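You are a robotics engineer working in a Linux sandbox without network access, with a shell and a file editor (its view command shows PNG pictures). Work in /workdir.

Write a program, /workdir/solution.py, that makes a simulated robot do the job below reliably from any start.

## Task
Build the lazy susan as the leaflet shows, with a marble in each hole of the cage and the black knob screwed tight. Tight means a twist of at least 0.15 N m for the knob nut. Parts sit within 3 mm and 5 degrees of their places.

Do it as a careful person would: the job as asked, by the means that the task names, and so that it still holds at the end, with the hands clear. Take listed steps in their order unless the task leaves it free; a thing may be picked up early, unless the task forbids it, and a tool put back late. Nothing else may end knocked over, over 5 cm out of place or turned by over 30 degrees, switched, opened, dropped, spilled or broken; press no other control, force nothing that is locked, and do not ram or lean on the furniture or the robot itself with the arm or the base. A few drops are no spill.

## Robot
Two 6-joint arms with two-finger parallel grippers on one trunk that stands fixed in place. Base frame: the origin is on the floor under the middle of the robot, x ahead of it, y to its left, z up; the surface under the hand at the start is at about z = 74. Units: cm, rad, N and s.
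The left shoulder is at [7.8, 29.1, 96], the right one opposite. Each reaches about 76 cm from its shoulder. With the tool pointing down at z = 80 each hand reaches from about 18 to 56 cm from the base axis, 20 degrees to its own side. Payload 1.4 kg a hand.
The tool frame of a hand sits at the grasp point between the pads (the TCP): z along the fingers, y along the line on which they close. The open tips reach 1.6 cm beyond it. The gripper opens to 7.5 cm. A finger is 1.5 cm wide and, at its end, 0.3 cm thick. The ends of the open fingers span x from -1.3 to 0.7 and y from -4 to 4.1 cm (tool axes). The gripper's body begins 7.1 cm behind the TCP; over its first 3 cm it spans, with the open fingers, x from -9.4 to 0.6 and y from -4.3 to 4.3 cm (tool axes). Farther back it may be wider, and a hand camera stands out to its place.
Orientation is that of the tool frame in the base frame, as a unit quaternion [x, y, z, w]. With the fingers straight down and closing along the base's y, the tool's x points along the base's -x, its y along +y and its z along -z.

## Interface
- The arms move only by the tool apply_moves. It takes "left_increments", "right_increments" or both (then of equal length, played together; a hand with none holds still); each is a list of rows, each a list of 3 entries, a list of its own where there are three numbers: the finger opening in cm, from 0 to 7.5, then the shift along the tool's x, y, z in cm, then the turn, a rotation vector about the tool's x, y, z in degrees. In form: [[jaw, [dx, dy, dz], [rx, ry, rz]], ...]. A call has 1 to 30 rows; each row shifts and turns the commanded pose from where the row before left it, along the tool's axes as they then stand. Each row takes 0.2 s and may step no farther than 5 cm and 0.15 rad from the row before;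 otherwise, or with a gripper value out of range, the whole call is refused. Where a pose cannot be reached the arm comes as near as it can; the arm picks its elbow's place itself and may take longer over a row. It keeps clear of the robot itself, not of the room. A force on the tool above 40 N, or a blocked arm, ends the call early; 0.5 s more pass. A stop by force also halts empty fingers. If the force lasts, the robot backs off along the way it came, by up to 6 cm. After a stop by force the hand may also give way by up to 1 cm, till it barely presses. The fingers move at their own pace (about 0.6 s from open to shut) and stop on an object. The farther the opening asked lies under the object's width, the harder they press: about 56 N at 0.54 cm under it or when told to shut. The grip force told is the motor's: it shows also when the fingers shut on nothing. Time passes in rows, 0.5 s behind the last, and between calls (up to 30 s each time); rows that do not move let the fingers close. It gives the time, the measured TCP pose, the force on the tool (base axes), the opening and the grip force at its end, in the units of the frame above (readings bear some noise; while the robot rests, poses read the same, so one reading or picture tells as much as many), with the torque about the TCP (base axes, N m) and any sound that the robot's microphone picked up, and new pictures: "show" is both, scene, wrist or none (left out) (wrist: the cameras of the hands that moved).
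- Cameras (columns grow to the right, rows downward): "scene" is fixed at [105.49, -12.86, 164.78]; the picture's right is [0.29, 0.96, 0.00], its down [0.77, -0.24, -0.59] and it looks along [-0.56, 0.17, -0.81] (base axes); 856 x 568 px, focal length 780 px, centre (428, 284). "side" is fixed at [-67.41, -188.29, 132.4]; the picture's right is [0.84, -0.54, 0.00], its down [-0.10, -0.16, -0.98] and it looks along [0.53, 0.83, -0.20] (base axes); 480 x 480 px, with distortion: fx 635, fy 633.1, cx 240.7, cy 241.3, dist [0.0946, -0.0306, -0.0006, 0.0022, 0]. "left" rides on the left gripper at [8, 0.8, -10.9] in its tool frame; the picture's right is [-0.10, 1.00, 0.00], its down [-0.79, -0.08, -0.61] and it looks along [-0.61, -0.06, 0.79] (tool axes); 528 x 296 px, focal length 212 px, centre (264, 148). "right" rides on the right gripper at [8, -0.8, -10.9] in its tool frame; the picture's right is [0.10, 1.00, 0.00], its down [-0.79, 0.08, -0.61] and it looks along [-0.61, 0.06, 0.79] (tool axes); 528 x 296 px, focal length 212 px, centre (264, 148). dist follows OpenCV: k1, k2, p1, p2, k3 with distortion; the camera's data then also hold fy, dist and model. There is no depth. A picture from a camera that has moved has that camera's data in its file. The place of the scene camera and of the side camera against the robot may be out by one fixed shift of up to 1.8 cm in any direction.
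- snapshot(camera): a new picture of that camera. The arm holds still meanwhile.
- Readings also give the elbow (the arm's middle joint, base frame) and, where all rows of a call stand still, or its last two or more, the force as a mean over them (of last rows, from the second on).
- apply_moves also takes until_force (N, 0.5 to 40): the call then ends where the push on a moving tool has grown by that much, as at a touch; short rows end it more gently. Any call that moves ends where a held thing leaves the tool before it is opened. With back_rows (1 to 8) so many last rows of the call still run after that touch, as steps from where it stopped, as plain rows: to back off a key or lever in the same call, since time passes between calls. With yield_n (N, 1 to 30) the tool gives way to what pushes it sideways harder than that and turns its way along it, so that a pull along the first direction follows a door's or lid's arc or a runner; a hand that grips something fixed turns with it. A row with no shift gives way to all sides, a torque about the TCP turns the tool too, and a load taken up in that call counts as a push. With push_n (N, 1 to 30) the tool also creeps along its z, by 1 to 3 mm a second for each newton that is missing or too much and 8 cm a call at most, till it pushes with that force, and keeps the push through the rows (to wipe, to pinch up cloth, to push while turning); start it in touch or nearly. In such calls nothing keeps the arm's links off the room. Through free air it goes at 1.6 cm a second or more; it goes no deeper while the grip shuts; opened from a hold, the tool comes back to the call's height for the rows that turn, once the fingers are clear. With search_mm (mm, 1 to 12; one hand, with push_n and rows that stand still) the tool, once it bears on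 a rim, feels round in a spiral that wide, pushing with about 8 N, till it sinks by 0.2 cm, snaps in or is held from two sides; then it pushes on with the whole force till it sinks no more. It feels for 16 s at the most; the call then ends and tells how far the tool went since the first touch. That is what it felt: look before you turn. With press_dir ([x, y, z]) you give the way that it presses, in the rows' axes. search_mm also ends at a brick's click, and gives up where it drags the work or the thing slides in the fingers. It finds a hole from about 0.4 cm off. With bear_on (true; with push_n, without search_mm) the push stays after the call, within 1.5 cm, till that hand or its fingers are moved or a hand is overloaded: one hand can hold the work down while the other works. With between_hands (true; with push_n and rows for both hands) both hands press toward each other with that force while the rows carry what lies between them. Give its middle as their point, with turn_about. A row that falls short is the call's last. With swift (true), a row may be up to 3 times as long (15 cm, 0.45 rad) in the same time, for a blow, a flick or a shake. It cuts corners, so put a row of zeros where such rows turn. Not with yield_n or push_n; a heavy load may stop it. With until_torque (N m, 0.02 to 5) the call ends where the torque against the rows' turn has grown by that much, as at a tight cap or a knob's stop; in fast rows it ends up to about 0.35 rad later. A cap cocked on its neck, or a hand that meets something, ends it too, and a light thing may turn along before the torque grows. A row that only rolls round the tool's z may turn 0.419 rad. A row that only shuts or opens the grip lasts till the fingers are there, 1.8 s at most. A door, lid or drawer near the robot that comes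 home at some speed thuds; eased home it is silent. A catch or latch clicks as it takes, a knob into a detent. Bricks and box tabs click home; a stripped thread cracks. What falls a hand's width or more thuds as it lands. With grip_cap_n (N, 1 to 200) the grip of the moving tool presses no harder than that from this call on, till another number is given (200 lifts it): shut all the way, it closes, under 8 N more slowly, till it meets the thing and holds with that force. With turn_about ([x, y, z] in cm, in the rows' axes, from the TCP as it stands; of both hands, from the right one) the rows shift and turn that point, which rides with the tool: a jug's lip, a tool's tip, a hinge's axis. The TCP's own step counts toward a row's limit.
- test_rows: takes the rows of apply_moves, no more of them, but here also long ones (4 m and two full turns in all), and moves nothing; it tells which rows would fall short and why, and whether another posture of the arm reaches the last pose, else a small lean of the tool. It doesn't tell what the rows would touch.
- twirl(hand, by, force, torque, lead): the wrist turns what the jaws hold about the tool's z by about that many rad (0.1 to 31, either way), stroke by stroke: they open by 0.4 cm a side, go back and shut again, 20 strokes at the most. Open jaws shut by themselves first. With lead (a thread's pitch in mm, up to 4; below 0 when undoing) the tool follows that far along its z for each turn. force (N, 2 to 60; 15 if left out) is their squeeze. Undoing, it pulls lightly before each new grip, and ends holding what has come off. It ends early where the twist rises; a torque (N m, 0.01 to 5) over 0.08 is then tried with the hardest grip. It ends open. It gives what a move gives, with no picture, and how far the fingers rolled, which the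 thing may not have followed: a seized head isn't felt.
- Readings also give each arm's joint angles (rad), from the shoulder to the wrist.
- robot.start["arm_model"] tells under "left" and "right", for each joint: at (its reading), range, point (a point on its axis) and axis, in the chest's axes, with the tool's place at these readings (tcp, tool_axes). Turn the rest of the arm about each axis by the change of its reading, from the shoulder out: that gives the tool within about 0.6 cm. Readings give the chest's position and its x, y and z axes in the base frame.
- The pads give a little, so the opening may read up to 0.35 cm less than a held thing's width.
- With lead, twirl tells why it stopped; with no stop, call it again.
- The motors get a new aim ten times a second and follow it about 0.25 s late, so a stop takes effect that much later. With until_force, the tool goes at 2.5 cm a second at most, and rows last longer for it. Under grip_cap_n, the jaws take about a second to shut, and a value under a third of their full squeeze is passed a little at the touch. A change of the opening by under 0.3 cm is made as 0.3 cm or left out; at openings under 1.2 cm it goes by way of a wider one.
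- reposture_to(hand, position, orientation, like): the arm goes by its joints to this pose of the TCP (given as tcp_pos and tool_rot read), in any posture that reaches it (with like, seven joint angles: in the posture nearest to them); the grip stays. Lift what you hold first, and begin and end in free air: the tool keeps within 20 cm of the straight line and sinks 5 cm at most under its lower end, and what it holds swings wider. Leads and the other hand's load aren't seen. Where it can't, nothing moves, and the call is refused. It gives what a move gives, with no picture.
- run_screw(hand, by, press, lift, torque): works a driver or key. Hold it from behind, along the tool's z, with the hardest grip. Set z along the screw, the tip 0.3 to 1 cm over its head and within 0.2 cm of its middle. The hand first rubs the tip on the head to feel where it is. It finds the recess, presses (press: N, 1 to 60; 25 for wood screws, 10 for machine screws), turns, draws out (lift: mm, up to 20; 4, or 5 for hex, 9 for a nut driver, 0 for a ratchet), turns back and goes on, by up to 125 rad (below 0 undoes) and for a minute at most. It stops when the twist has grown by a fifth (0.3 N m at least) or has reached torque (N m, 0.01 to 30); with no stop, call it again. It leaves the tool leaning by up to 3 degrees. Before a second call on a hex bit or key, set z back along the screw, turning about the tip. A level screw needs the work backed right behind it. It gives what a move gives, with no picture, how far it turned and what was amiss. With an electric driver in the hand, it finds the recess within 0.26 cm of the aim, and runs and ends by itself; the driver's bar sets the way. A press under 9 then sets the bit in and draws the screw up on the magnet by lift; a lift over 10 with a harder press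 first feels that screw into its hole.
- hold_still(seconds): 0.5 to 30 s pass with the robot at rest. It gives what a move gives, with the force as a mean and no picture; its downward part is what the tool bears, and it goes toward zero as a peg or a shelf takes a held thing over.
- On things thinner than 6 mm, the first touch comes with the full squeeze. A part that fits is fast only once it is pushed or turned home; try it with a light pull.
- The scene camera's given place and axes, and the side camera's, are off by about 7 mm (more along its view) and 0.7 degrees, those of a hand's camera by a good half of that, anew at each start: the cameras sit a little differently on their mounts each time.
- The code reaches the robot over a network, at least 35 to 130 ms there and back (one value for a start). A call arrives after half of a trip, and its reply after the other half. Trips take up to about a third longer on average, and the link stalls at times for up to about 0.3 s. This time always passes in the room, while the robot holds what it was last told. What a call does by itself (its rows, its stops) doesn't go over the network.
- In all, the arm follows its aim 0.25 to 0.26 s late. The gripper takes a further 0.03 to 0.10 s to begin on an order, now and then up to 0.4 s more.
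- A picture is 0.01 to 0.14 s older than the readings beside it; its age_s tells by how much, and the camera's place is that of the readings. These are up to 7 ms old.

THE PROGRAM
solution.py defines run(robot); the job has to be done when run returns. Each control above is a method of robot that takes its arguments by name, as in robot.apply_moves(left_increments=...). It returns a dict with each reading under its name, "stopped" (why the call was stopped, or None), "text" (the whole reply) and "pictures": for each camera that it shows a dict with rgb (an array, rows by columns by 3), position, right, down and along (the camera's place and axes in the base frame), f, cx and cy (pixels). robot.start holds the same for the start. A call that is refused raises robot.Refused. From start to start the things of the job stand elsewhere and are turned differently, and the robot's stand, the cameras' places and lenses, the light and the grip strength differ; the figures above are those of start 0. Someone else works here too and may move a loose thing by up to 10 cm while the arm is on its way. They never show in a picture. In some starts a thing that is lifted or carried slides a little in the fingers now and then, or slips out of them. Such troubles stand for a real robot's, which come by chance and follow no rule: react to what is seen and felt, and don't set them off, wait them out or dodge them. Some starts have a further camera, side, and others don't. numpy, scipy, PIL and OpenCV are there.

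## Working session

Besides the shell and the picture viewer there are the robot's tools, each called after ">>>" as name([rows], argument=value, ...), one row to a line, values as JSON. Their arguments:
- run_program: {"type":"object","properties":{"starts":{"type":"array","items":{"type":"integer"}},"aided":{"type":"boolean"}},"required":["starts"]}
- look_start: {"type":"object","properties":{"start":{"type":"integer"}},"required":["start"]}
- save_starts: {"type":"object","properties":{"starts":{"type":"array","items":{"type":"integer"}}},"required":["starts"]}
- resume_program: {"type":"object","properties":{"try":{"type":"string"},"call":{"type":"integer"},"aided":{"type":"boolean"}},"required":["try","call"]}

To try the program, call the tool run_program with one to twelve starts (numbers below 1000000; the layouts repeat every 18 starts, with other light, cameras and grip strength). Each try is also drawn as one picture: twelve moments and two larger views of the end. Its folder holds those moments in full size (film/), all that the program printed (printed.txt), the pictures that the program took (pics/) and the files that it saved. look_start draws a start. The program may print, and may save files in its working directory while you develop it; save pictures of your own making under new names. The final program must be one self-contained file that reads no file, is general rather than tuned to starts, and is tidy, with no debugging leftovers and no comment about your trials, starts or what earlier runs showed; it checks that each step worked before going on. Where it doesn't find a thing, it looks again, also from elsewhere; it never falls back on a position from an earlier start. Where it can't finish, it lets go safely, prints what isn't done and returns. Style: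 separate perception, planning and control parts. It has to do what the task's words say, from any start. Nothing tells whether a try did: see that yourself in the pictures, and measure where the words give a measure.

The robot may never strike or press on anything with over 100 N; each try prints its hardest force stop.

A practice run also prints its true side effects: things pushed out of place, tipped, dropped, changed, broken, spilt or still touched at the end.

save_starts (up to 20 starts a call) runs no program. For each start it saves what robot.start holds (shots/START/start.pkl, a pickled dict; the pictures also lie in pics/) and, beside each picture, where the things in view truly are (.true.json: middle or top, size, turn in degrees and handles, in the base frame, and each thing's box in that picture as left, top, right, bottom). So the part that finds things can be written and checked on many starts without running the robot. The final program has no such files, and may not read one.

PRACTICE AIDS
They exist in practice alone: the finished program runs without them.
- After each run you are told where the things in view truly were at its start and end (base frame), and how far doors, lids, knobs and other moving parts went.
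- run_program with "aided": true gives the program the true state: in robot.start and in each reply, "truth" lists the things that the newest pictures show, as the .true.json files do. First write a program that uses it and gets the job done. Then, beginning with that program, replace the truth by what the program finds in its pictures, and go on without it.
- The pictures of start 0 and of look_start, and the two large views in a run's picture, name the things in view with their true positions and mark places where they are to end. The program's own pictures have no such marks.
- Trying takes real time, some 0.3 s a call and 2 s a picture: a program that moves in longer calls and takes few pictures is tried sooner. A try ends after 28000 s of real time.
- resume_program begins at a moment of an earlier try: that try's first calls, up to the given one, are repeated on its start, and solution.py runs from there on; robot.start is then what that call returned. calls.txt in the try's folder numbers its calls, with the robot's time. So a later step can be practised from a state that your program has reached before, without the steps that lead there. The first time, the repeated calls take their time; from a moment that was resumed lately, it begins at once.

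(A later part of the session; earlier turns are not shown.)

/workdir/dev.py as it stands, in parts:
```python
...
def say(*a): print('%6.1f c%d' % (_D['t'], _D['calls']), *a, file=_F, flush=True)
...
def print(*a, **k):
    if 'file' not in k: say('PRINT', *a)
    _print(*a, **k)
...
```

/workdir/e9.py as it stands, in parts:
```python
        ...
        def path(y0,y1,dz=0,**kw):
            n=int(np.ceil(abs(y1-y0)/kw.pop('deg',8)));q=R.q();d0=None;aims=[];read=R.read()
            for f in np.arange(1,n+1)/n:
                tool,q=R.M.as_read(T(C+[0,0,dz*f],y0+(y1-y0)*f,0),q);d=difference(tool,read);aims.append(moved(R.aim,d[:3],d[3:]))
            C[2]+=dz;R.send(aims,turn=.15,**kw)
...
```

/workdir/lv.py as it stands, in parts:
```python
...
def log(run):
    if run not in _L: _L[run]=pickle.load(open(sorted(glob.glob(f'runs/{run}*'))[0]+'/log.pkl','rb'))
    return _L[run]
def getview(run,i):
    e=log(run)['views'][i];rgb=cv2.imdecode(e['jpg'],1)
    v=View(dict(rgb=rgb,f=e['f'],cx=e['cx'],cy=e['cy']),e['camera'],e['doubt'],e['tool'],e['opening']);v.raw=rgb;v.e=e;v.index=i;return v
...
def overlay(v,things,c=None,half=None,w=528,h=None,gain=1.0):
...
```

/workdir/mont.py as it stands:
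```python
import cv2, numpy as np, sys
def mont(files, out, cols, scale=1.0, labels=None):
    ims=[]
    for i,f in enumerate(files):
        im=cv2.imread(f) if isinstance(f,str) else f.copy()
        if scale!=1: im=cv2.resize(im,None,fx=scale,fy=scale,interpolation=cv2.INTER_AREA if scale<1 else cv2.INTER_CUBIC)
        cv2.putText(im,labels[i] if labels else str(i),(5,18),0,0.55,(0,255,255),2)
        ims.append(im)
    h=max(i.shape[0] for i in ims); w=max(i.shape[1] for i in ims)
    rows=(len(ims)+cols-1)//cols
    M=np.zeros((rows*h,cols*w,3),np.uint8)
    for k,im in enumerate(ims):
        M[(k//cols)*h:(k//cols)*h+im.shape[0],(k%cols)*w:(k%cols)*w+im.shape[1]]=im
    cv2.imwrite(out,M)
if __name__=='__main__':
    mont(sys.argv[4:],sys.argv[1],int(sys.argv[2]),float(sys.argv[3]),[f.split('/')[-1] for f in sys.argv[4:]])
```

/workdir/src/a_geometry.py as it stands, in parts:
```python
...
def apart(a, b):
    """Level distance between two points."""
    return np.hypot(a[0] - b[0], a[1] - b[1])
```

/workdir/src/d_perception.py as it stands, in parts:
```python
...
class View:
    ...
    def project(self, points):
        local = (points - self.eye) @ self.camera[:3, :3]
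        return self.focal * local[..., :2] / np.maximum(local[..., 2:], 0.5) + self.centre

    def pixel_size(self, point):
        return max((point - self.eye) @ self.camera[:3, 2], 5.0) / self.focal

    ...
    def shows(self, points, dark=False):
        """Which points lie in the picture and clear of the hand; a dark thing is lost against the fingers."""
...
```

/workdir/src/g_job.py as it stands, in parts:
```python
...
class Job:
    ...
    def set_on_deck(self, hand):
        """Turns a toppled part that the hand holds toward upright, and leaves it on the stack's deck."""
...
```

>>> run_program(starts=[3006,3007,3008,3009,3010,3011,3012,3013,3015,3018], aided=true)

```text
start 3006: the program ran to its end; ended at 557 s after 260 calls; force stops 0; side effects: none; picture: runs/029_start3006/film.png
truly, at the start (base frame, cm): turntable base middle [58.5, 1.1, 78.8], turned 116.0 degrees; bush middle [65.5, -37.0, 77.3], turned -90.0 degrees; marble cage middle [62.0, -25.0, 75.6], turned -90.0 degrees; marble middle [39.0, -21.0, 75.1], turned -37.0 degrees; marble middle [50.5, -24.8, 75.9], turned 180.0 degrees; marble middle [46.9, -29.3, 76.2], turned 177.0 degrees; marble middle [46.3, -8.0, 75.1], turned -118.0 degrees; marble middle [45.7, -20.0, 75.9], turned 170.0 degrees; marble middle [37.2, -30.7, 75.1], turned 83.0 degrees; turntable top middle [54.4, 31.0, 76.2], turned -80.0 degrees; thick washer middle [58.0, -37.0, 75.0], turned -90.0 degrees; knob nut middle [44.1, -36.5, 76.6], turned 71.0 degrees; yellow t-shirt middle [51.7, -58.7, 76.3], its own corners (two of the hem, then the upper outer ends) [[53.7, -67.5, 74.2], [59.6, -60.5, 75.5], [60.5, -53.1, 75.1], [41.6, -62.1, 74.1]], the middle of its top edge [55.0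, -47.9, 75.4], 24% lying open; marble tray middle [56.5, -28.5, 75.0], turned -90.0 degrees; turntable tray middle [54.4, 31.0, 74.7], turned -80.0 degrees
truly, at the end (base frame, cm): turntable base middle [33.0, -0.3, 78.8], turned 115.0 degrees; bush middle [76.1, -47.5, 75.0], turned 145.0 degrees; marble cage middle [62.0, -25.0, 75.6], turned -90.0 degrees; marble middle [39.0, -21.0, 75.1], turned -37.0 degrees; marble middle [50.5, -24.8, 75.9], turned -180.0 degrees; marble middle [46.9, -29.3, 76.2], turned 177.0 degrees; marble middle [46.3, -8.0, 75.1], turned -118.0 degrees; marble middle [45.7, -20.0, 75.9], turned 170.0 degrees; marble middle [37.2, -30.7, 75.1], turned 83.0 degrees; turntable top middle [54.4, 31.0, 76.2], turned -80.0 degrees; thick washer middle [58.0, -37.0, 75.0], turned -90.0 degrees; knob nut middle [49.9, -37.7, 76.6], turned 72.0 degrees; turntable tray middle [54.4, 31.0, 74.7], turned -80.0 degrees; marble tray middle [56.5, -28.5, 75.0], turned -90.0 degrees; yellow t-shirt middle [51.7, -58.7, 76.3], its own corners (two of the hem, then the upper outer ends) [[53.7, -67.5, 74.2], [59.6, -60.5, 75.5], [60.5, -53.1, 75.1], [41.6, -62.1, 74.1]], the middle of its top edge [55.0, -47.9, 75.4], 24% lying open
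Trying again: provoked drop of bush.
bush: no bush is to be found within reach
Trying again: provoked drop of knob.
Trying again: the fingers met something beside the knob.
Trying again: the knob is no longer where it was.
Trying again: the knob is no longer where it was.
Trying again: the knob is no longer where it was.
Stopped: 5 attempts weren't enough. Not done: knob.

start 3007: the program ran to its end; ended at 780 s after 359 calls; force stops 0; side effects: none; picture: runs/029_start3007/film.png
truly, at the start (base frame, cm): turntable base middle [57.0, -15.5, 78.8], turned -13.0 degrees; bush middle [65.5, -52.0, 77.3], turned -90.0 degrees; marble cage middle [62.0, -40.0, 75.6], turned -90.0 degrees; marble middle [46.5, -34.7, 76.2], turned 140.0 degrees; marble middle [50.5, -39.8, 75.9], turned 180.0 degrees; marble middle [26.8, -47.5, 75.1], turned -53.0 degrees; marble middle [39.6, -31.2, 75.1], turned 158.0 degrees; marble middle [27.0, -34.2, 75.1], turned 49.0 degrees; marble middle [45.6, -46.5, 76.2], turned 98.0 degrees; turntable top middle [54.4, 12.7, 76.2], turned -94.0 degrees; thick washer middle [58.0, -52.0, 75.0], turned -90.0 degrees; knob nut middle [41.5, -57.1, 76.0], turned 119.0 degrees; turntable tray middle [54.4, 12.7, 74.7], turned -94.0 degrees; marble tray middle [56.5, -43.5, 75.0], turned -90.0 degrees; yellow t-shirt middle [51.7, -73.7, 76.3], its own corners (two of the hem, then the upper outer ends) [[53.7, -82.5, 74.2], [59.6, -75.5, 75.5], [60.5, -68.1, 75.1], [41.6, -77.1, 74.1]], the middle of its top edge [55.0, -62.9, 75.4], 24% lying open
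truly, at the end (base frame, cm): turntable base middle [24.7, -13.2, 78.8], turned -13.0 degrees; bush middle [58.6, -65.4, 75.0], turned -141.0 degrees; marble cage middle [62.0, -40.0, 75.6], turned -90.0 degrees; marble middle [46.5, -34.7, 76.2], turned 140.0 degrees; marble middle [50.5, -39.8, 75.9], turned 180.0 degrees; marble middle [26.8, -47.5, 75.1], turned -53.0 degrees; marble middle [39.6, -31.2, 75.1], turned 158.0 degrees; marble middle [27.0, -34.2, 75.1], turned 49.0 degrees; marble middle [45.6, -46.5, 76.2], turned 98.0 degrees; turntable top middle [54.4, 12.7, 76.2], turned -94.0 degrees; thick washer middle [58.0, -52.0, 75.0], turned -90.0 degrees; knob nut middle [27.8, -62.7, 75.7], turned -70.0 degrees; marble tray middle [56.5, -43.5, 75.0], turned -90.0 degrees; turntable tray middle [54.4, 12.7, 74.7], turned -94.0 degrees; yellow t-shirt middle [51.7, -73.7, 76.3], its own corners (two of the hem, then the upper outer ends) [[53.7, -82.5, 74.2], [59.6, -75.5, 75.5], [60.2, -68.5, 75.4], [41.6, -77.1, 74.1]], the middle of its top edge [55.0, -62.9, 75.4], 24% lying open
Trying again: provoked drop of bush.
bush: no bush is to be found within reach
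Trying again: provoked drop of knob.
Trying again: the right arm stopped: out of reach.
Trying again: the fingers didn't close on the knob.
Trying again: the fingers didn't close on the knob.
Trying again: the knob is no longer where it was.
Stopped: 5 attempts weren't enough. Not done: knob.

start 3008: the program ran to its end; ended at 652 s after 307 calls; force stops 0; side effects: none; picture: runs/029_start3008/film.png
truly, at the start (base frame, cm): turntable base middle [54.6, -2.6, 78.8], turned 75.0 degrees; bush middle [65.5, -42.0, 77.3], turned -90.0 degrees; marble cage middle [62.0, -30.0, 75.6], turned -90.0 degrees; marble middle [50.5, -29.8, 75.9], turned 26.0 degrees; marble middle [34.3, -21.1, 75.1], turned 138.0 degrees; marble middle [44.0, -36.3, 76.2], turned -2.0 degrees; marble middle [45.7, -25.0, 75.9], turned 180.0 degrees; marble middle [45.7, -29.8, 75.9], turned 60.0 degrees; marble middle [43.9, -42.3, 75.7], turned -169.0 degrees; turntable top middle [54.3, 26.8, 76.2], turned -84.0 degrees; thick washer middle [58.0, -42.0, 75.0], turned -90.0 degrees; knob nut middle [25.7, -32.9, 76.0], turned -84.0 degrees; yellow t-shirt middle [51.7, -63.7, 76.3], its own corners (two of the hem, then the upper outer ends) [[53.7, -72.5, 74.2], [59.6, -65.5, 75.5], [60.5, -58.1, 75.1], [41.6, -67.1, 74.1]], the middle of its top edge [55.0, -52.9, 75.4], 24% lying open; turntable tray middle [54.3, 26.8, 74.7], turned -84.0 degrees; marble tray middle [56.5, -33.5, 75.0], turned -90.0 degrees
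truly, at the end (base frame, cm): turntable base middle [29.9, -2.0, 78.8], turned 76.0 degrees; bush middle [71.7, -56.7, 75.0], turned 133.0 degrees; marble cage middle [62.0, -30.0, 75.6], turned -90.0 degrees; marble middle [50.5, -29.8, 75.9], turned 26.0 degrees; marble middle [34.3, -21.1, 75.1], turned 138.0 degrees; marble middle [44.0, -36.3, 76.2], turned -2.0 degrees; marble middle [45.7, -25.0, 75.9], turned 180.0 degrees; marble middle [45.7, -29.8, 75.9], turned 60.0 degrees; marble middle [43.9, -42.3, 75.7], turned -169.0 degrees; turntable top middle [54.3, 26.8, 76.2], turned -84.0 degrees; thick washer middle [58.0, -42.0, 75.0], turned -90.0 degrees; knob nut middle [25.8, -7.2, 77.7], turned 49.0 degrees; turntable tray middle [54.3, 26.8, 74.7], turned -84.0 degrees; marble tray middle [56.5, -33.5, 75.0], turned -90.0 degrees; yellow t-shirt middle [51.7, -63.7, 76.3], its own corners (two of the hem, then the upper outer ends) [[53.7, -72.5, 74.2], [59.6, -65.5, 75.5], [60.5, -58.1, 75.1], [41.6, -67.1, 74.1]], the middle of its top edge [55.0, -52.9, 75.4], 24% lying open
Trying again: provoked drop of bush.
bush: no bush is to be found within reach
Trying again: provoked drop of knob.
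Trying again: the fingers didn't close on the knob.
Trying again: the fingers met something beside the knob.
Trying again: the right arm stopped: out of reach.
Trying again: the fingers didn't close on the knob.
Stopped: 5 attempts weren't enough. Not done: knob.

start 3009: the program ran to its end; ended at 812 s after 367 calls; force stops 0; side effects: none; picture: runs/029_start3009/film.png
truly, at the start (base frame, cm): turntable base middle [54.8, 4.0, 78.8], turned -92.0 degrees; bush middle [65.5, -32.0, 77.3], turned -90.0 degrees; marble cage middle [62.0, -20.0, 75.6], turned -90.0 degrees; marble middle [48.3, -6.1, 75.1], turned 22.0 degrees; marble middle [39.0, -21.1, 75.1], turned 83.0 degrees; marble middle [34.7, -27.4, 75.1], turned 162.0 degrees; marble middle [49.8, -20.2, 76.2], turned -67.0 degrees; marble middle [45.7, -19.8, 75.9], turned -180.0 degrees; marble middle [52.0, -31.4, 75.7], turned 81.0 degrees; turntable top middle [54.9, 34.3, 76.2], turned -90.0 degrees; thick washer middle [58.0, -32.0, 75.0], turned -90.0 degrees; knob nut middle [43.8, -31.5, 76.6], turned -10.0 degrees; yellow t-shirt middle [51.7, -53.6, 76.3], its own corners (two of the hem, then the upper outer ends) [[53.7, -62.5, 74.2], [59.6, -55.5, 75.5], [60.5, -48.1, 75.1], [41.6, -57.1, 74.1]], the middle of its top edge [55.0, -42.9, 75.4], 24% lying open; turntable tray middle [54.9, 34.3, 74.7], turned -90.0 degrees; marble tray middle [56.5, -23.5, 75.0], turned -90.0 degrees
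truly, at the end (base frame, cm): turntable base middle [31.9, 0.5, 78.8], turned -91.0 degrees; bush middle [61.3, -31.6, 76.1], turned -88.0 degrees; marble cage middle [62.0, -20.0, 75.6], turned -90.0 degrees; marble middle [48.3, -6.1, 75.1], turned 22.0 degrees; marble middle [39.0, -21.1, 75.1], turned 83.0 degrees; marble middle [34.7, -27.4, 75.1], turned 162.0 degrees; marble middle [49.6, -20.2, 76.2], turned -67.0 degrees; marble middle [45.7, -19.8, 75.9], turned 180.0 degrees; marble middle [52.0, -31.4, 75.7], turned 81.0 degrees; turntable top middle [54.9, 34.3, 76.2], turned -90.0 degrees; thick washer middle [58.0, -32.0, 75.0], turned -90.0 degrees; knob nut middle [35.4, -3.8, 77.7], turned -158.0 degrees; turntable tray middle [54.9, 34.3, 74.7], turned -90.0 degrees; marble tray middle [56.5, -23.5, 75.0], turned -90.0 degrees; yellow t-shirt middle [51.7, -53.6, 76.3], its own corners (two of the hem, then the upper outer ends) [[53.7, -62.5, 74.2], [59.6, -55.5, 75.5], [60.5, -48.1, 75.1], [41.6, -57.1, 74.1]], the middle of its top edge [55.0, -42.9, 75.4], 24% lying open
Trying again: provoked drop of bush.
bush: no bush is to be found within reach
Trying again: provoked drop of knob.
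Trying again: the knob is no longer where it was.
Trying again: the knob is no longer where it was.
Trying again: the fingers didn't close on the knob.
Trying again: the knob is no longer where it was.
Stopped: 5 attempts weren't enough. Not done: knob.

start 3010: the program ran to its end; ended at 490 s after 234 calls; force stops 0; side effects: none; picture: runs/029_start3010/film.png
truly, at the start (base frame, cm): turntable base middle [57.5, -4.9, 78.8], turned -87.0 degrees; bush middle [65.5, -42.0, 77.3], turned -90.0 degrees; marble cage middle [62.0, -30.0, 75.6], turned -90.0 degrees; marble middle [50.5, -25.0, 75.9], turned 180.0 degrees; marble middle [50.5, -29.8, 75.9], turned 180.0 degrees; marble middle [31.3, -34.4, 75.1], turned -133.0 degrees; marble middle [39.7, -28.3, 75.1], turned 171.0 degrees; marble middle [45.7, -25.0, 75.9], turned 17.0 degrees; marble middle [48.2, -47.4, 75.1], turned 77.0 degrees; turntable top middle [54.9, 27.2, 76.2], turned -84.0 degrees; thick washer middle [58.0, -42.0, 75.0], turned -90.0 degrees; knob nut middle [43.9, -39.1, 76.6], turned -5.0 degrees; turntable tray middle [54.9, 27.2, 74.7], turned -84.0 degrees; yellow t-shirt middle [51.7, -63.7, 76.3], its own corners (two of the hem, then the upper outer ends) [[53.7, -72.5, 74.2], [59.6, -65.5, 75.5], [60.5, -58.1, 75.1], [41.6, -67.1, 74.1]], the middle of its top edge [55.0, -52.9, 75.4], 24% lying open; marble tray middle [56.5, -33.5, 75.0], turned -90.0 degrees
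truly, at the end (base frame, cm): turntable base middle [29.4, -0.2, 78.8], turned -86.0 degrees; bush middle [69.3, -43.6, 76.0], turned 165.0 degrees; marble cage middle [62.0, -30.0, 75.6], turned -90.0 degrees; marble middle [50.5, -25.0, 75.9], turned 180.0 degrees; marble middle [50.5, -29.8, 75.9], turned 180.0 degrees; marble middle [31.3, -34.4, 75.1], turned -133.0 degrees; marble middle [39.7, -28.3, 75.1], turned 171.0 degrees; marble middle [45.7, -25.0, 75.9], turned 17.0 degrees; marble middle [48.2, -47.4, 75.1], turned 77.0 degrees; turntable top middle [54.9, 27.2, 76.2], turned -84.0 degrees; thick washer middle [58.0, -42.0, 75.0], turned -90.0 degrees; knob nut middle [52.5, -40.6, 76.3], turned 116.0 degrees; turntable tray middle [54.9, 27.2, 74.7], turned -84.0 degrees; marble tray middle [56.5, -33.5, 75.0], turned -90.0 degrees
Trying again: provoked drop of bush.
bush: no bush is to be found within reach
Trying again: provoked drop of knob.
Trying again: the knob is no longer where it was.
Trying again: the knob is no longer where it was.
Trying again: the knob is no longer where it was.
Trying again: the knob is no longer where it was.
Stopped: 5 attempts weren't enough. Not done: knob.

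start 3011: the program ran to its end; ended at 826 s after 404 calls; force stops 0; side effects: none; picture: runs/029_start3011/film.png
truly, at the start (base frame, cm): turntable base middle [50.6, -5.1, 78.8], turned 15.0 degrees; bush middle [65.5, -47.0, 77.3], turned -90.0 degrees; marble cage middle [62.0, -35.0, 75.6], turned -90.0 degrees; marble middle [39.6, -36.8, 75.1], turned 2.0 degrees; marble middle [50.5, -34.8, 75.9], turned 180.0 degrees; marble middle [52.1, -47.8, 75.7], turned -16.0 degrees; marble middle [40.2, -31.6, 75.1], turned -56.0 degrees; marble middle [50.9, -28.6, 76.2], turned -11.0 degrees; marble middle [45.8, -48.2, 75.7], turned -53.0 degrees; turntable top middle [54.7, 23.6, 76.2], turned -94.0 degrees; thick washer middle [58.0, -47.0, 75.0], turned -90.0 degrees; knob nut middle [23.6, -38.8, 76.0], turned 166.0 degrees; turntable tray middle [54.7, 23.6, 74.7], turned -94.0 degrees; yellow t-shirt middle [51.7, -68.7, 76.3], its own corners (two of the hem, then the upper outer ends) [[53.7, -77.5, 74.2], [59.6, -70.5, 75.5], [60.5, -63.1, 75.1], [41.6, -72.1, 74.1]], the middle of its top edge [55.0, -57.9, 75.4], 24% lying open; marble tray middle [56.5, -38.5, 75.0], turned -90.0 degrees
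truly, at the end (base frame, cm): turntable base middle [30.1, 0.2, 78.8], turned 15.0 degrees; bush middle [61.5, -44.4, 75.6], turned 83.0 degrees; marble cage middle [62.0, -35.0, 75.6], turned -90.0 degrees; marble middle [39.6, -36.8, 75.1], turned 2.0 degrees; marble middle [50.5, -34.8, 75.9], turned 180.0 degrees; marble middle [52.1, -47.8, 75.7], turned -16.0 degrees; marble middle [40.2, -31.6, 75.1], turned -56.0 degrees; marble middle [50.9, -28.6, 76.2], turned -11.0 degrees; marble middle [45.8, -48.2, 75.7], turned -53.0 degrees; turntable top middle [54.7, 23.6, 76.2], turned -94.0 degrees; thick washer middle [58.0, -47.0, 75.0], turned -90.0 degrees; knob nut middle [30.9, 6.4, 77.7], turned -98.0 degrees; marble tray middle [56.5, -38.5, 75.0], turned -90.0 degrees; turntable tray middle [54.7, 23.6, 74.7], turned -94.0 degrees
Trying again: provoked drop of bush.
bush: no bush is to be found within reach
Trying again: provoked drop of knob.
Trying again: the knob is no longer where it was.
Trying again: the knob is no longer where it was.
Trying again: the left arm stopped: out of reach.
Trying again: the fingers met something beside the knob.
Stopped: 5 attempts weren't enough. Not done: knob.

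start 3012: the program ran to its end; ended at 672 s after 336 calls; force stops 0; side effects: none; picture: runs/029_start3012/film.png
truly, at the start (base frame, cm): turntable base middle [48.9, -0.5, 78.8], turned 87.0 degrees; bush middle [65.5, -37.0, 77.3], turned -90.0 degrees; marble cage middle [62.0, -25.0, 75.6], turned -90.0 degrees; marble middle [47.2, -18.4, 76.2], turned 60.0 degrees; marble middle [39.5, -24.5, 75.1], turned 52.0 degrees; marble middle [43.7, -33.7, 75.7], turned -77.0 degrees; marble middle [39.4, -16.9, 75.1], turned -1.0 degrees; marble middle [45.7, -24.8, 75.9], turned 180.0 degrees; marble middle [50.8, -38.8, 75.7], turned 109.0 degrees; turntable top middle [54.4, 31.2, 76.2], turned -94.0 degrees; thick washer middle [58.0, -37.0, 75.0], turned -90.0 degrees; knob nut middle [36.1, -42.3, 76.0], turned -118.0 degrees; yellow t-shirt middle [51.7, -58.7, 76.3], its own corners (two of the hem, then the upper outer ends) [[53.7, -67.5, 74.2], [59.6, -60.5, 75.5], [60.5, -53.1, 75.1], [41.6, -62.1, 74.1]], the middle of its top edge [55.0, -47.9, 75.4], 24% lying open; turntable tray middle [54.4, 31.2, 74.7], turned -94.0 degrees; marble tray middle [56.5, -28.5, 75.0], turned -90.0 degrees
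truly, at the end (base frame, cm): turntable base middle [29.7, 0.6, 78.8], turned 87.0 degrees; bush middle [29.7, 0.5, 78.7], turned -29.0 degrees; marble cage middle [62.0, -25.0, 75.6], turned -90.0 degrees; marble middle [47.2, -18.4, 76.2], turned 60.0 degrees; marble middle [39.5, -24.5, 75.1], turned 52.0 degrees; marble middle [43.7, -33.7, 75.7], turned -77.0 degrees; marble middle [39.4, -16.9, 75.1], turned -1.0 degrees; marble middle [45.7, -24.8, 75.9], turned 180.0 degrees; marble middle [50.8, -38.8, 75.7], turned 109.0 degrees; turntable top middle [54.4, 31.2, 76.2], turned -94.0 degrees; thick washer middle [58.0, -37.0, 75.0], turned -90.0 degrees; knob nut middle [32.9, -3.7, 77.7], turned -157.0 degrees; turntable tray middle [54.4, 31.2, 74.7], turned -94.0 degrees; marble tray middle [56.5, -28.5, 75.0], turned -90.0 degrees; yellow t-shirt middle [51.7, -58.7, 76.3], its own corners (two of the hem, then the upper outer ends) [[53.7, -67.5, 74.2], [59.6, -60.5, 75.5], [60.5, -53.1, 75.1], [41.6, -62.1, 74.1]], the middle of its top edge [55.0, -47.9, 75.4], 24% lying open
Trying again: provoked drop of bush.
Trying again: provoked drop of knob.
Trying again: a pose is out of the right arm's reach.
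Trying again: the knob is no longer where it was.
Trying again: the knob is no longer where it was.
Trying again: the knob is no longer where it was.
Stopped: 5 attempts weren't enough. Not done: knob.

start 3013: the program ran to its end; ended at 715 s after 378 calls; force stops 0; side effects: none; picture: runs/029_start3013/film.png
truly, at the start (base frame, cm): turntable base middle [59.2, 4.8, 78.8], turned -167.0 degrees; bush middle [65.5, -32.0, 77.3], turned -90.0 degrees; marble cage middle [62.0, -20.0, 75.6], turned -90.0 degrees; marble middle [50.5, -15.0, 75.9], turned 180.0 degrees; marble middle [50.5, -19.8, 75.9], turned 180.0 degrees; marble middle [50.5, -24.6, 75.9], turned 180.0 degrees; marble middle [46.0, -12.9, 76.2], turned -93.0 degrees; marble middle [39.3, -19.2, 75.1], turned 152.0 degrees; marble middle [39.5, -24.1, 75.1], turned -76.0 degrees; turntable top middle [56.7, 34.6, 76.2], turned -89.0 degrees; thick washer middle [58.0, -32.0, 75.0], turned -90.0 degrees; knob nut middle [45.8, -32.3, 76.6], turned 3.0 degrees; yellow t-shirt middle [51.7, -53.7, 76.3], its own corners (two of the hem, then the upper outer ends) [[53.7, -62.5, 74.2], [59.6, -55.5, 75.5], [60.5, -48.1, 75.1], [41.6, -57.1, 74.1]], the middle of its top edge [55.0, -42.9, 75.4], 24% lying open; turntable tray middle [56.7, 34.6, 74.7], turned -89.0 degrees
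truly, at the end (base frame, cm): turntable base middle [30.4, -1.3, 78.8], turned -169.0 degrees; bush middle [61.0, -30.8, 75.6], turned -119.0 degrees; marble cage middle [62.0, -20.0, 75.6], turned -90.0 degrees; marble middle [50.5, -15.0, 75.9], turned 180.0 degrees; marble middle [50.5, -19.8, 75.9], turned 180.0 degrees; marble middle [50.5, -24.6, 75.9], turned 180.0 degrees; marble middle [46.0, -12.9, 76.2], turned -93.0 degrees; marble middle [39.3, -19.2, 75.1], turned 152.0 degrees; marble middle [39.5, -24.1, 75.1], turned -76.0 degrees; turntable top middle [56.7, 34.6, 76.2], turned -89.0 degrees; thick washer middle [58.0, -32.0, 75.0], turned -90.0 degrees; knob nut middle [30.9, -6.8, 77.7], turned 125.0 degrees; turntable tray middle [56.7, 34.6, 74.7], turned -89.0 degrees; yellow t-shirt middle [51.7, -53.7, 76.3], its own corners (two of the hem, then the upper outer ends) [[53.7, -62.5, 74.2], [59.6, -55.5, 75.5], [60.5, -48.1, 75.1], [41.6, -57.1, 74.1]], the middle of its top edge [55.0, -42.9, 75.4], 24% lying open; marble tray middle [56.5, -23.5, 75.0], turned -90.0 degrees
Trying again: provoked drop of bush.
bush: no bush is to be found within reach
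Trying again: provoked drop of knob.
Trying again: the fingers didn't close on the knob.
Trying again: the fingers didn't close on the knob.
Trying again: the right arm stopped: out of reach.
Trying again: the right arm stopped: out of reach.
Stopped: 5 attempts weren't enough. Not done: knob.

start 3015: the program ran to its end; ended at 470 s after 260 calls; force stops 0; side effects: none; picture: runs/029_start3015/film.png
truly, at the start (base frame, cm): turntable base middle [57.3, -5.7, 78.8], turned 22.0 degrees; bush middle [65.5, -42.0, 77.3], turned -90.0 degrees; marble cage middle [62.0, -30.0, 75.6], turned -90.0 degrees; marble middle [46.0, -23.4, 76.2], turned 63.0 degrees; marble middle [51.0, -28.8, 76.2], turned -160.0 degrees; marble middle [39.2, -32.5, 75.1], turned -87.0 degrees; marble middle [39.5, -20.1, 75.1], turned 41.0 degrees; marble middle [45.7, -29.8, 75.9], turned 180.0 degrees; marble middle [50.5, -38.6, 75.7], turned -68.0 degrees; turntable top middle [55.4, 22.1, 76.2], turned -85.0 degrees; thick washer middle [58.0, -42.0, 75.0], turned -90.0 degrees; knob nut middle [44.6, -47.2, 76.0], turned -59.0 degrees; turntable tray middle [55.4, 22.1, 74.7], turned -85.0 degrees; yellow t-shirt middle [51.7, -63.7, 76.3], its own corners (two of the hem, then the upper outer ends) [[53.7, -72.5, 74.2], [59.6, -65.5, 75.5], [60.5, -58.1, 75.1], [41.6, -67.1, 74.1]], the middle of its top edge [55.0, -52.9, 75.4], 24% lying open; marble tray middle [56.5, -33.5, 75.0], turned -90.0 degrees
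truly, at the end (base frame, cm): turntable base middle [31.3, -1.0, 78.8], turned 21.0 degrees; bush middle [31.3, -1.0, 78.7], turned -26.0 degrees; marble cage middle [62.0, -30.0, 75.6], turned -90.0 degrees; marble middle [46.0, -23.4, 76.2], turned 63.0 degrees; marble middle [51.0, -28.8, 76.2], turned -160.0 degrees; marble middle [39.2, -32.5, 75.1], turned -87.0 degrees; marble middle [39.5, -20.1, 75.1], turned 41.0 degrees; marble middle [45.7, -29.8, 75.9], turned 180.0 degrees; marble middle [50.5, -38.6, 75.7], turned -68.0 degrees; turntable top middle [55.4, 22.1, 76.2], turned -85.0 degrees; thick washer middle [58.0, -42.0, 75.0], turned -90.0 degrees; knob nut middle [42.7, -57.6, 75.7], turned 53.0 degrees; marble tray middle [56.5, -33.5, 75.0], turned -90.0 degrees; turntable tray middle [55.4, 22.1, 74.7], turned -85.0 degrees; yellow t-shirt middle [51.7, -63.7, 76.3], its own corners (two of the hem, then the upper outer ends) [[53.7, -72.5, 74.2], [59.6, -65.5, 75.5], [60.5, -58.1, 75.1], [41.6, -67.1, 74.1]], the middle of its top edge [55.0, -52.9, 75.4], 24% lying open
Trying again: provoked drop of bush.
Trying again: provoked drop of knob.
The lazy susan is built.

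start 3018: the program ran to its end; ended at 698 s after 385 calls; force stops 0; side effects: none; picture: runs/029_start3018/film.png
truly, at the start (base frame, cm): turntable base middle [53.7, 1.6, 78.8], turned -119.0 degrees; bush middle [65.5, -37.0, 77.3], turned -90.0 degrees; marble cage middle [62.0, -25.0, 75.6], turned -90.0 degrees; marble middle [45.9, -26.5, 76.2], turned -56.0 degrees; marble middle [39.9, -20.4, 75.1], turned -11.0 degrees; marble middle [47.5, -38.7, 75.7], turned 140.0 degrees; marble middle [50.5, -24.8, 75.9], turned 60.0 degrees; marble middle [53.5, -35.9, 75.7], turned -80.0 degrees; marble middle [36.3, -28.3, 75.1], turned 24.0 degrees; turntable top middle [55.4, 31.9, 76.2], turned -94.0 degrees; thick washer middle [58.0, -37.0, 75.0], turned -90.0 degrees; knob nut middle [39.5, -36.5, 76.0], turned -103.0 degrees; yellow t-shirt middle [51.7, -58.7, 76.3], its own corners (two of the hem, then the upper outer ends) [[53.7, -67.5, 74.2], [59.6, -60.5, 75.5], [60.5, -53.1, 75.1], [41.6, -62.1, 74.1]], the middle of its top edge [55.0, -47.9, 75.4], 24% lying open; turntable tray middle [55.4, 31.9, 74.7], turned -94.0 degrees
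truly, at the end (base frame, cm): turntable base middle [30.1, 2.3, 78.8], turned -116.0 degrees; bush middle [30.1, 2.2, 78.7], turned -17.0 degrees; marble cage middle [62.3, -25.5, 75.6], turned -89.0 degrees; marble middle [45.9, -26.5, 76.2], turned -56.0 degrees; marble middle [39.1, -20.9, 75.1], turned -36.0 degrees; marble middle [47.6, -38.7, 75.7], turned 140.0 degrees; marble middle [50.5, -24.8, 75.9], turned 60.0 degrees; marble middle [53.5, -35.9, 75.7], turned -80.0 degrees; marble middle [18.7, -1.6, 75.1], turned 48.0 degrees; turntable top middle [55.4, 31.9, 76.2], turned -94.0 degrees; thick washer middle [57.9, -37.1, 75.0], turned -89.0 degrees; knob nut middle [30.7, -3.4, 77.7], turned -29.0 degrees; marble tray middle [56.5, -28.5, 75.0], turned -90.0 degrees; turntable tray middle [55.4, 31.9, 74.7], turned -94.0 degrees; yellow t-shirt middle [51.7, -58.7, 76.3], its own corners (two of the hem, then the upper outer ends) [[53.7, -67.5, 74.2], [59.6, -60.5, 75.5], [60.5, -53.1, 75.1], [41.6, -62.1, 74.1]], the middle of its top edge [55.0, -47.9, 75.4], 24% lying open
Trying again: provoked drop of bush.
Trying again: provoked drop of knob.
Trying again: the fingers didn't close on the knob.
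Trying again: the fingers met something beside the knob.
Trying again: the knob is no longer where it was.
Trying again: the knob is no longer where it was.
Stopped: 5 attempts weren't enough. Not done: knob.
```

```bash
cd /workdir && cat > ev.sh <<'E'
#!/bin/bash
# ev.sh run name : inspect/grasp events for a part after its drop
f=$(ls -d /workdir/runs/$1* | head -1)/say.txt
awk -v n=$2 '/PRINT.*drop of/{on=($0 ~ n)} /PRINT bush/{on=0} on' $f | grep -E "PRINT|(find_again|recognise) $2|shut<|travel<inspect|set_on_deck.* open|open<release" | grep -v "recognise bush NONE" | sed -E 's/ +/ /g; s/\[ /[/g; s/ \]/]/g; s/ sd \[[^]]*\]//; s/ lag .* w / w /; s/<(attempt|repeat|fetch|knob|bush)//g; s/^ ?[0-9.]+ //; s/ [0-9.]+s$//; s/FIT //; s/Trying again: //' | cut -c1-130 | head -${3:-40}
E
chmod +x ev.sh; for s in 3007 3009 3010 3011 3013 3012 3018; do echo "== $s"; ./ev.sh 029_start$s bush 9;  awk '/drop of bush/{on=1} /PRINT bush/{on=0} on' runs/029_start$s/say.txt | grep "scan bush" | sed -E 's/ +/ /g; s/ sd \[[^]]*\]//; s/^ ?[0-9.]+ c[0-9]+ FIT//' | awk '{print}' | grep -E "err \[ ?-?[01]\.[0-9]* +-?[01]\." | head -3; done
```

```text
== 3007
c125 PRINT provoked drop of bush.
c144 . r travel<inspect n 20 p [53.49 -34.52 83.48] yt -79 40 w 5.47 
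c145 51 find_again bush NONE
c168 . l travel<inspect n 17 p [28.51 41.2 84.11] yt 2 32 w 5.51 
c169 60 find_again bush NONE
c172 . r travel<inspect n 13 p [52.59 -44.27 84.39] yt 68 32 w 5.47 
c173 61 find_again bush NONE
c185 . l travel<inspect n 12 p [17.9 51.25 87.38] yt 59 1 w 4.01 
c186 66 find_again bush [16.75 56.26 73.74] sup 0.63 err [-41.84 121.63 1.49] tilt 90/0.7
== 3009
c130 PRINT provoked drop of bush.
c149 . r travel<inspect n 20 p [41.25 -20.61 85.79] yt -91 31 w 5.48 
c150 52 find_again bush NONE
c151 . r travel<inspect n 29 p [46.96 -31.12 83.53] yt 92 38 w 5.48 
c152 53 find_again bush NONE
c164 . l travel<inspect n 14 p [28.26 65.77 83.14] yt 99 40 w 5.5 
c165 58 find_again bush NONE
c167 . r travel<inspect n 14 p [51.37 -19.24 83.47] yt 34 39 w 5.48 
c168 59 find_again bush NONE
== 3010
c125 PRINT provoked drop of bush.
c144 . r travel<inspect n 13 p [47.7 -32.77 84.14] yt 84 31 w 5.46 
c145 52 find_again bush NONE
c146 . r travel<inspect n 24 p [54.99 -29.62 83.14] yt 42 39 w 5.46 
c147 53 find_again bush NONE
c159 . l travel<inspect n 14 p [28.52 66.19 83.5] yt 99 39 w 5.5 
c160 58 find_again bush NONE
c181 . r travel<inspect n 11 p [48.35 -24.76 88.22] yt 7 0 w 3.96 
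c182 67 find_again bush NONE
== 3011
c128 PRINT provoked drop of bush.
c147 . r travel<inspect n 16 p [52.34 -37.97 83.64] yt -30 40 w 5.51 
c148 53 find_again bush NONE
c149 . r travel<inspect n 8 p [54.59 -44.34 83.63] yt -11 40 w 5.51 
c150 54 find_again bush NONE
c153 . l travel<inspect n 16 p [30.55 7.19 85.47] yt 31 31 w 5.51 
c154 55 find_again bush NONE
c165 . l travel<inspect n 9 p [30.75 53.89 84.32] yt 4 32 w 5.51 
c166 60 find_again bush NONE
 52 scan bush~163 [ 61.28 -45.22 74.67] sup 0.74 err [-0.22 -0.82 0.07] tilt 90/0.0 1.0s
 64 scan bush~172 [ 62.03 -44.85 74.27] sup 0.85 err [ 0.53 -0.45 -0.33] tilt 90/0.1 0.4s
== 3013
c131 PRINT provoked drop of bush.
c140 . r travel<inspect n 12 p [46.47 -32.1 88.16] yt -2 1 w 3.98 
c141 48 find_again bush NONE
c142 . r travel<inspect n 10 p [50.09 -14.01 88.06] yt 19 4 w 3.98 
c143 49 find_again bush NONE
c144 . r travel<inspect n 8 p [59.28 -14.52 85.83] yt 16 35 w 3.98 
c145 50 find_again bush NONE
c175 . r travel<inspect n 15 p [54.98 -28.93 83.24] yt -12 39 w 5.5 
c176 63 find_again bush NONE
 54 scan bush [ 61.41 -29.82 73.67] sup 0.68 err [0.42 0.98 0.82] tilt 90/0.2 0.6s
 60 scan bush~151 [ 61.83 -30.65 74.11] sup 0.85 err [ 0.83 0.15 -0.49] tilt 90/0.3 0.7s
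== 3012
c128 PRINT provoked drop of bush.
c137 . r travel<inspect n 13 p [43.43 -33.87 88.63] yt -5 1 w 3.98 
c138 48 find_again bush NONE
c149 . r travel<inspect n 17 p [59. -36.95 86.8] yt -7 32 w 3.98 
c150 53 find_again bush [63.58 -38.18 74.24] sup 0.90 err [-0.5 -0.47 -0.31] tilt 0/0.4
c152 54 recognise bush [63.4 -38.18 74.39] sup 0.91 err [-0.7 -0.47 -0.16] tilt 0/0.2
c157 . r shut<grasp n 3 p [63.6 -38.28 78.6] yt -8 32 w 1.87 
c193 . r open<release<press_home n 3 p [29.88 0.83 80.54] yt 52 32 w 3.98 
c196 56 recognise bush [29.53 0.34 75.88] sup 0.92 err [-0.17 -0.15 -0.07] tilt 0/0.1
 51 scan bush [ 63.92 -38.24 74.26] sup 0.86 err [-0.18 -0.53 -0.29] tilt 0/0.1 0.7s
 52 scan bush [ 64.12 -37.96 74.43] sup 0.89 err [ 0.01 -0.25 -0.12] tilt 0/0.2 0.7s
== 3018
c128 PRINT provoked drop of bush.
c137 . r travel<inspect n 14 p [38.98 -37.27 88.28] yt -11 1 w 3.94 
c138 48 find_again bush NONE
c149 . r travel<inspect n 16 p [55.8 -33.71 83.86] yt -11 40 w 5.47 
c150 53 find_again bush~166 [62.61 -35.9 74.26] sup 0.73 err [-0.09 -1.1 -0.34] tilt 90/0.2
c152 54 recognise bush~166 [62.41 -35.8 74.52] sup 0.71 err [-0.31 -1. -0.08] tilt 90/1.0
c163 . r shut<grasp n 3 p [62.37 -35.57 77.] yt -12 41 w 1.8 
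c187 . r open<release<set_on_deck n 3 p [34.87 -4.89 77.56] yt -52 46 w 5.47 
c193 . r travel<inspect n 6 p [33.85 -2.64 89.66] yt 45 1 w 3.98 
 52 scan bush~169 [ 62.6 -35.32 74.65] sup 0.79 err [-0.09 -0.52 0.05] tilt 90/0.2 1.2s
 55 scan bush [34.21 -2.47 75.02] sup 0.90 err [ 0.71 -0.18 -0.93] tilt 0/0.1 0.6s
 55 scan bush [33.76 -2.73 75.71] sup 0.93 err [ 0.27 -0.44 -0.24] tilt 0/0.2 0.4s
```

```bash
cd /workdir && cat > tp.py <<'E'
from lv import *
import os,re
def cases(name,pat='029*'):
    out=[]
    for d in sorted(glob.glob('runs/'+pat)):
        run=os.path.basename(d)
        for i,e in enumerate(log(run)['views']):
            for t in e['truth'] or []:
                if t['name']==name and t['tilt']>20 and e['opening']>3.9 and e['side'] in str(t.get('camera',e['side'])):
                    v=getview(run,i);c=np.array(t['centre'])
                    if (c-v.eye)@v.camera[:3,2]>5 and v.shows(c[None],True)[0] and apart(c,v.eye)<2.2*(v.eye[2]-c[2])+10: out.append((run,i,v,t))
    return out
if __name__=='__main__':
    C=cases(sys.argv[1]);print(len(C),C[0][3])
    C=[c for c in C if np.linalg.norm(c[2].eye-c[3]['centre'])<float(sys.argv[2])][int(sys.argv[3]):][:32];ims=[]
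    for run,i,v,t in C:
        c=np.array(t['centre']);ims.append(overlay(v,[],v.project(c),max(4.5/v.pixel_size(c),20),200,160))
    mont(ims,'v/lv.png',8,1,['%s:%d %.0f'%(r[-2:],i,t['tilt']) for r,i,v,t in C])
E
python tp.py bush 42 0
```

```text
111 {'name': 'bush', 'centre': [76.1, -47.5, 75.0], 'size': [2.0, 2.0, 5.5], 'yaw': 145.0, 'tilt': 90, 'foot_top_z': [73.6, 76.3]}
```

View /workdir/v/lv.png

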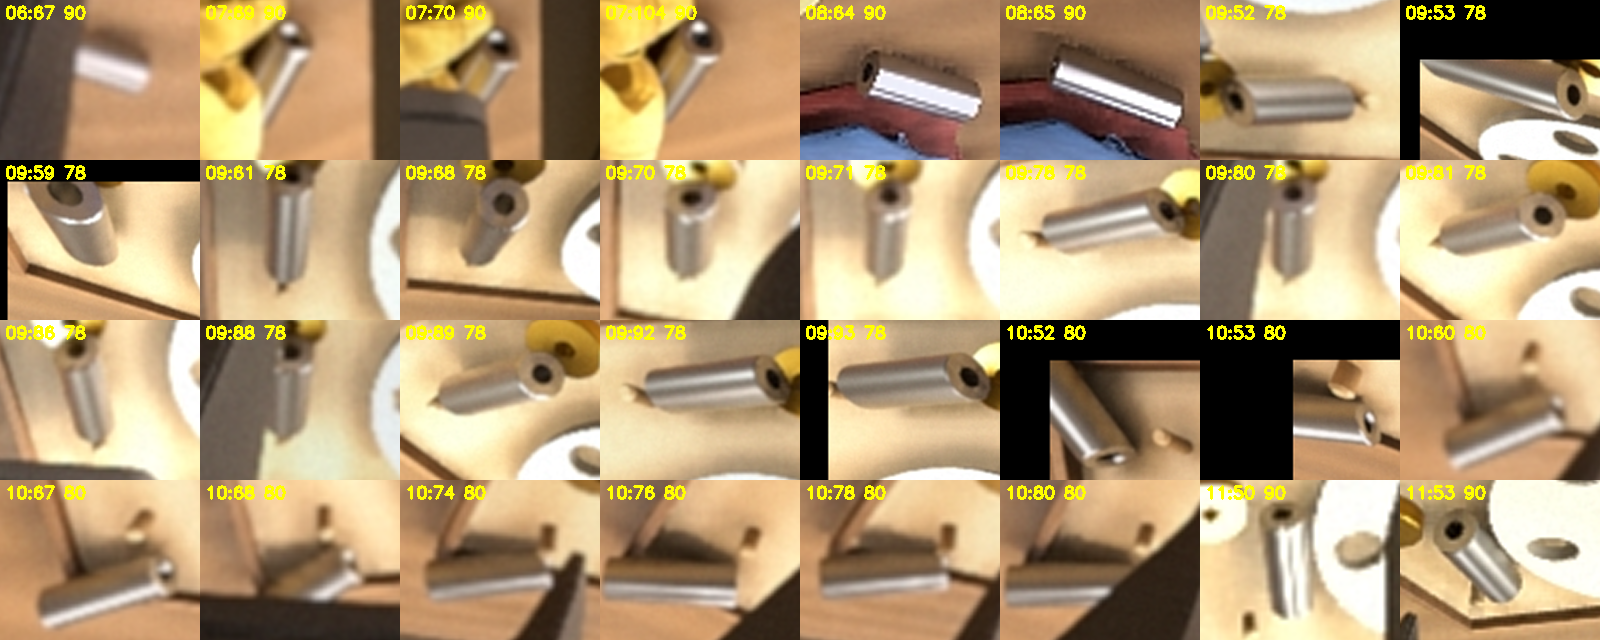

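```bash
cd /workdir && python tp.py 'knob nut' 24 0; for s in 3009 3012 3013 3015; do echo "== $s"; ./ev.sh 029_start$s knob 22; done
```

```text
143 {'name': 'knob nut', 'centre': [49.8, -37.7, 76.6], 'size': [3.6, 3.4, 4.1], 'yaw': 72.0, 'tilt': 180, 'foot_top_z': [74.6, 78.7]}
== 3009
c212 PRINT provoked drop of knob.
c214 . r travel<inspect n 15 p [27.42 -0.69 89.57] yt 39 1 w 5.52 
c215 73 find_again knob NONE
c226 . r travel<inspect n 11 p [45.93 -24.74 85.77] yt 73 23 w 5.51 
c227 78 find_again knob NONE
c228 . r travel<inspect n 14 p [27.48 -1.32 89.43] yt 40 2 w 5.51 
c229 79 find_again knob NONE
c230 . r travel<inspect n 14 p [44.7 -28.42 87.36] yt 1 1 w 5.51 
c231 80 find_again knob [44.55 -29.7 73.62] sup 0.67 err [-0.95 -0.99 -0.73] tilt 72/0.0
c234 81 recognise knob NONE
c234 PRINT the knob is no longer where it was.
c247 . r travel<inspect n 12 p [46.68 -29.18 86.08] yt -15 7 w 5.48 
c248 86 find_again knob NONE
c249 . r travel<inspect n 25 p [27.42 -0.77 89.32] yt 143 1 w 5.48 
c250 87 find_again knob NONE
c251 . r travel<inspect n 22 p [44.61 -28.56 87.36] yt 3 1 w 5.48 
c252 88 find_again knob [44.5 -29.82 73.53] sup 0.67 err [-1. -1.12 -0.82] tilt 72/0.1
c255 89 recognise knob NONE
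c255 PRINT the knob is no longer where it was.
c258 . r travel<inspect n 13 p [31.42 -4.26 91.03] yt 91 1 w 5.48 
c259 90 find_again knob NONE
c260 . r travel<inspect n 17 p [49.97 -37.84 85.72] yt -10 8 w 5.48 
== 3012
c211 PRINT provoked drop of knob.
c222 . r travel<inspect n 8 p [33.69 -8.44 87.49] yt 33 7 w 5.47 
c223 63 find_again knob~85 [36. -2. 75.74] sup 0.75 err [-1. 37.3 1.77] tilt 90/0.0
c224 . r travel<inspect n 10 p [35.97 -0.38 87.06] yt 78 8 w 5.47 
c225 64 find_again knob NONE
c226 . r travel<inspect n 17 p [36.65 -39.68 87.56] yt -16 1 w 5.47 
c227 65 find_again knob NONE
c228 . r travel<inspect n 9 p [46.14 -53.52 85.87] yt 6 8 w 5.47 
c229 66 find_again knob NONE
c230 . r travel<inspect n 9 p [39.6 -38.78 85.7] yt 3 16 w 5.47 
c231 67 find_again knob~-2 [45.56 -42.37 74.35] sup 1.00 err [8.56 -3.07 0.38] tilt 90/0.1
c232 . r travel<inspect n 6 p [45.09 -42.49 85.48] yt -5 1 w 5.47 
c233 68 find_again knob NONE
c234 . r travel<inspect n 15 p [33.78 -75.2 84.56] yt -14 32 w 5.47 
c235 69 find_again knob~-1 [30.56 -77.78 74.28] sup 0.88 err [-6.44 -38.48 0.31] tilt 90/0.2
c235 PRINT a pose is out of the right arm's reach.
c238 . r travel<inspect n 27 p [21.84 -5.48 87.7] yt 131 9 w 5.47 
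c239 70 find_again knob NONE
c250 . r travel<inspect n 12 p [39.17 -39.35 85.58] yt 1 15 w 5.47 
c251 75 find_again knob NONE
c252 . r travel<inspect n 21 p [22.03 -5.55 87.06] yt 131 7 w 5.47 
c253 76 find_again knob NONE
== 3013
c211 PRINT provoked drop of knob.
c222 . r travel<inspect n 14 p [39.02 -42.63 83.84] yt 6 39 w 5.46 
c223 77 find_again knob~33 [45.82 -42.3 74.08] sup 0.84 err [-0.17 -0.5 0.11] tilt 90/0.1
c226 78 recognise knob~33 [47.01 -41.69 74.16] sup 0.82 err [1. 0.11 0.19] tilt 90/0.5
c232 . r shut<grasp n 3 p [47.15 -41.78 76.03] yt -130 16 w 3.82 
c232 PRINT the fingers didn't close on the knob.
c237 . r travel<inspect n 30 p [27.89 -3.96 87.28] yt 83 16 w 5.54 
c238 . r travel<inspect n 5 p [25.92 -0.22 87.23] yt 106 16 w 5.54 
c239 79 find_again knob NONE
c240 . r travel<inspect n 19 p [48.63 -41.12 85.57] yt 33 8 w 5.54 
c241 80 find_again knob~33 [47.27 -41.62 74.34] sup 0.75 err [1.07 0.28 0.37] tilt 90/0.0
c243 81 recognise knob~33 [47.44 -41.73 74.37] sup 0.71 err [1.24 0.17 0.4] tilt 90/0.1
c249 . r shut<grasp n 3 p [47.37 -41.68 76.09] yt 32 8 w 3.51 
c261 . r open<release<set_on_deck n 3 p [33.75 -6.37 78.12] yt -71 9 w 5.54 
c267 . r travel<inspect n 21 p [24.34 -11.07 84.3] yt 113 48 w 5.5 
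c268 83 find_again knob NONE
c269 . r travel<inspect n 7 p [33.91 -13.34 83.94] yt 103 48 w 5.5 
c270 84 find_again knob NONE
c271 . r travel<inspect n 21 p [26.69 -2.46 89.52] yt 38 1 w 5.5 
c272 85 find_again knob [32.47 -5.81 76.18] sup 0.68 err [-0.93 -0.71 0.53] tilt 90/0.0
c273 . r travel<inspect n 9 p [32.42 -5.84 89.47] yt -3 0 w 5.5 
c274 86 find_again knob [32.7 -5.8 76.39] sup 0.75 err [-0.7 -0.7 0.74] tilt 90/0.0
== 3015
c217 PRINT provoked drop of knob.
c228 . r travel<inspect n 9 p [27.44 -1.75 89.26] yt 24 0 w 5.52 
c229 63 find_again knob NONE
c230 . r travel<inspect n 22 p [38.15 -51.93 83.22] yt -42 40 w 5.52 
c231 64 find_again knob NONE
c232 . r travel<inspect n 10 p [41.52 -55.47 87.26] yt -36 1 w 5.52 
c233 65 find_again knob [42.24 -56.27 74.31] sup 0.73 err [-0.46 1.43 0.66] tilt 90/0.2
c235 66 recognise knob [42.24 -56.3 74.21] sup 0.64 err [-0.46 1.41 0.56] tilt 90/0.1
c241 . r shut<grasp n 3 p [42.33 -56.2 77.82] yt -36 1 w 3.1 
c242 PRINT knob held upright
c256 . r open<release<put_back n 3 p [42.32 -56.17 77.58] yt -36 1 w 5.48 
c257 PRINT The lazy susan is built.
```

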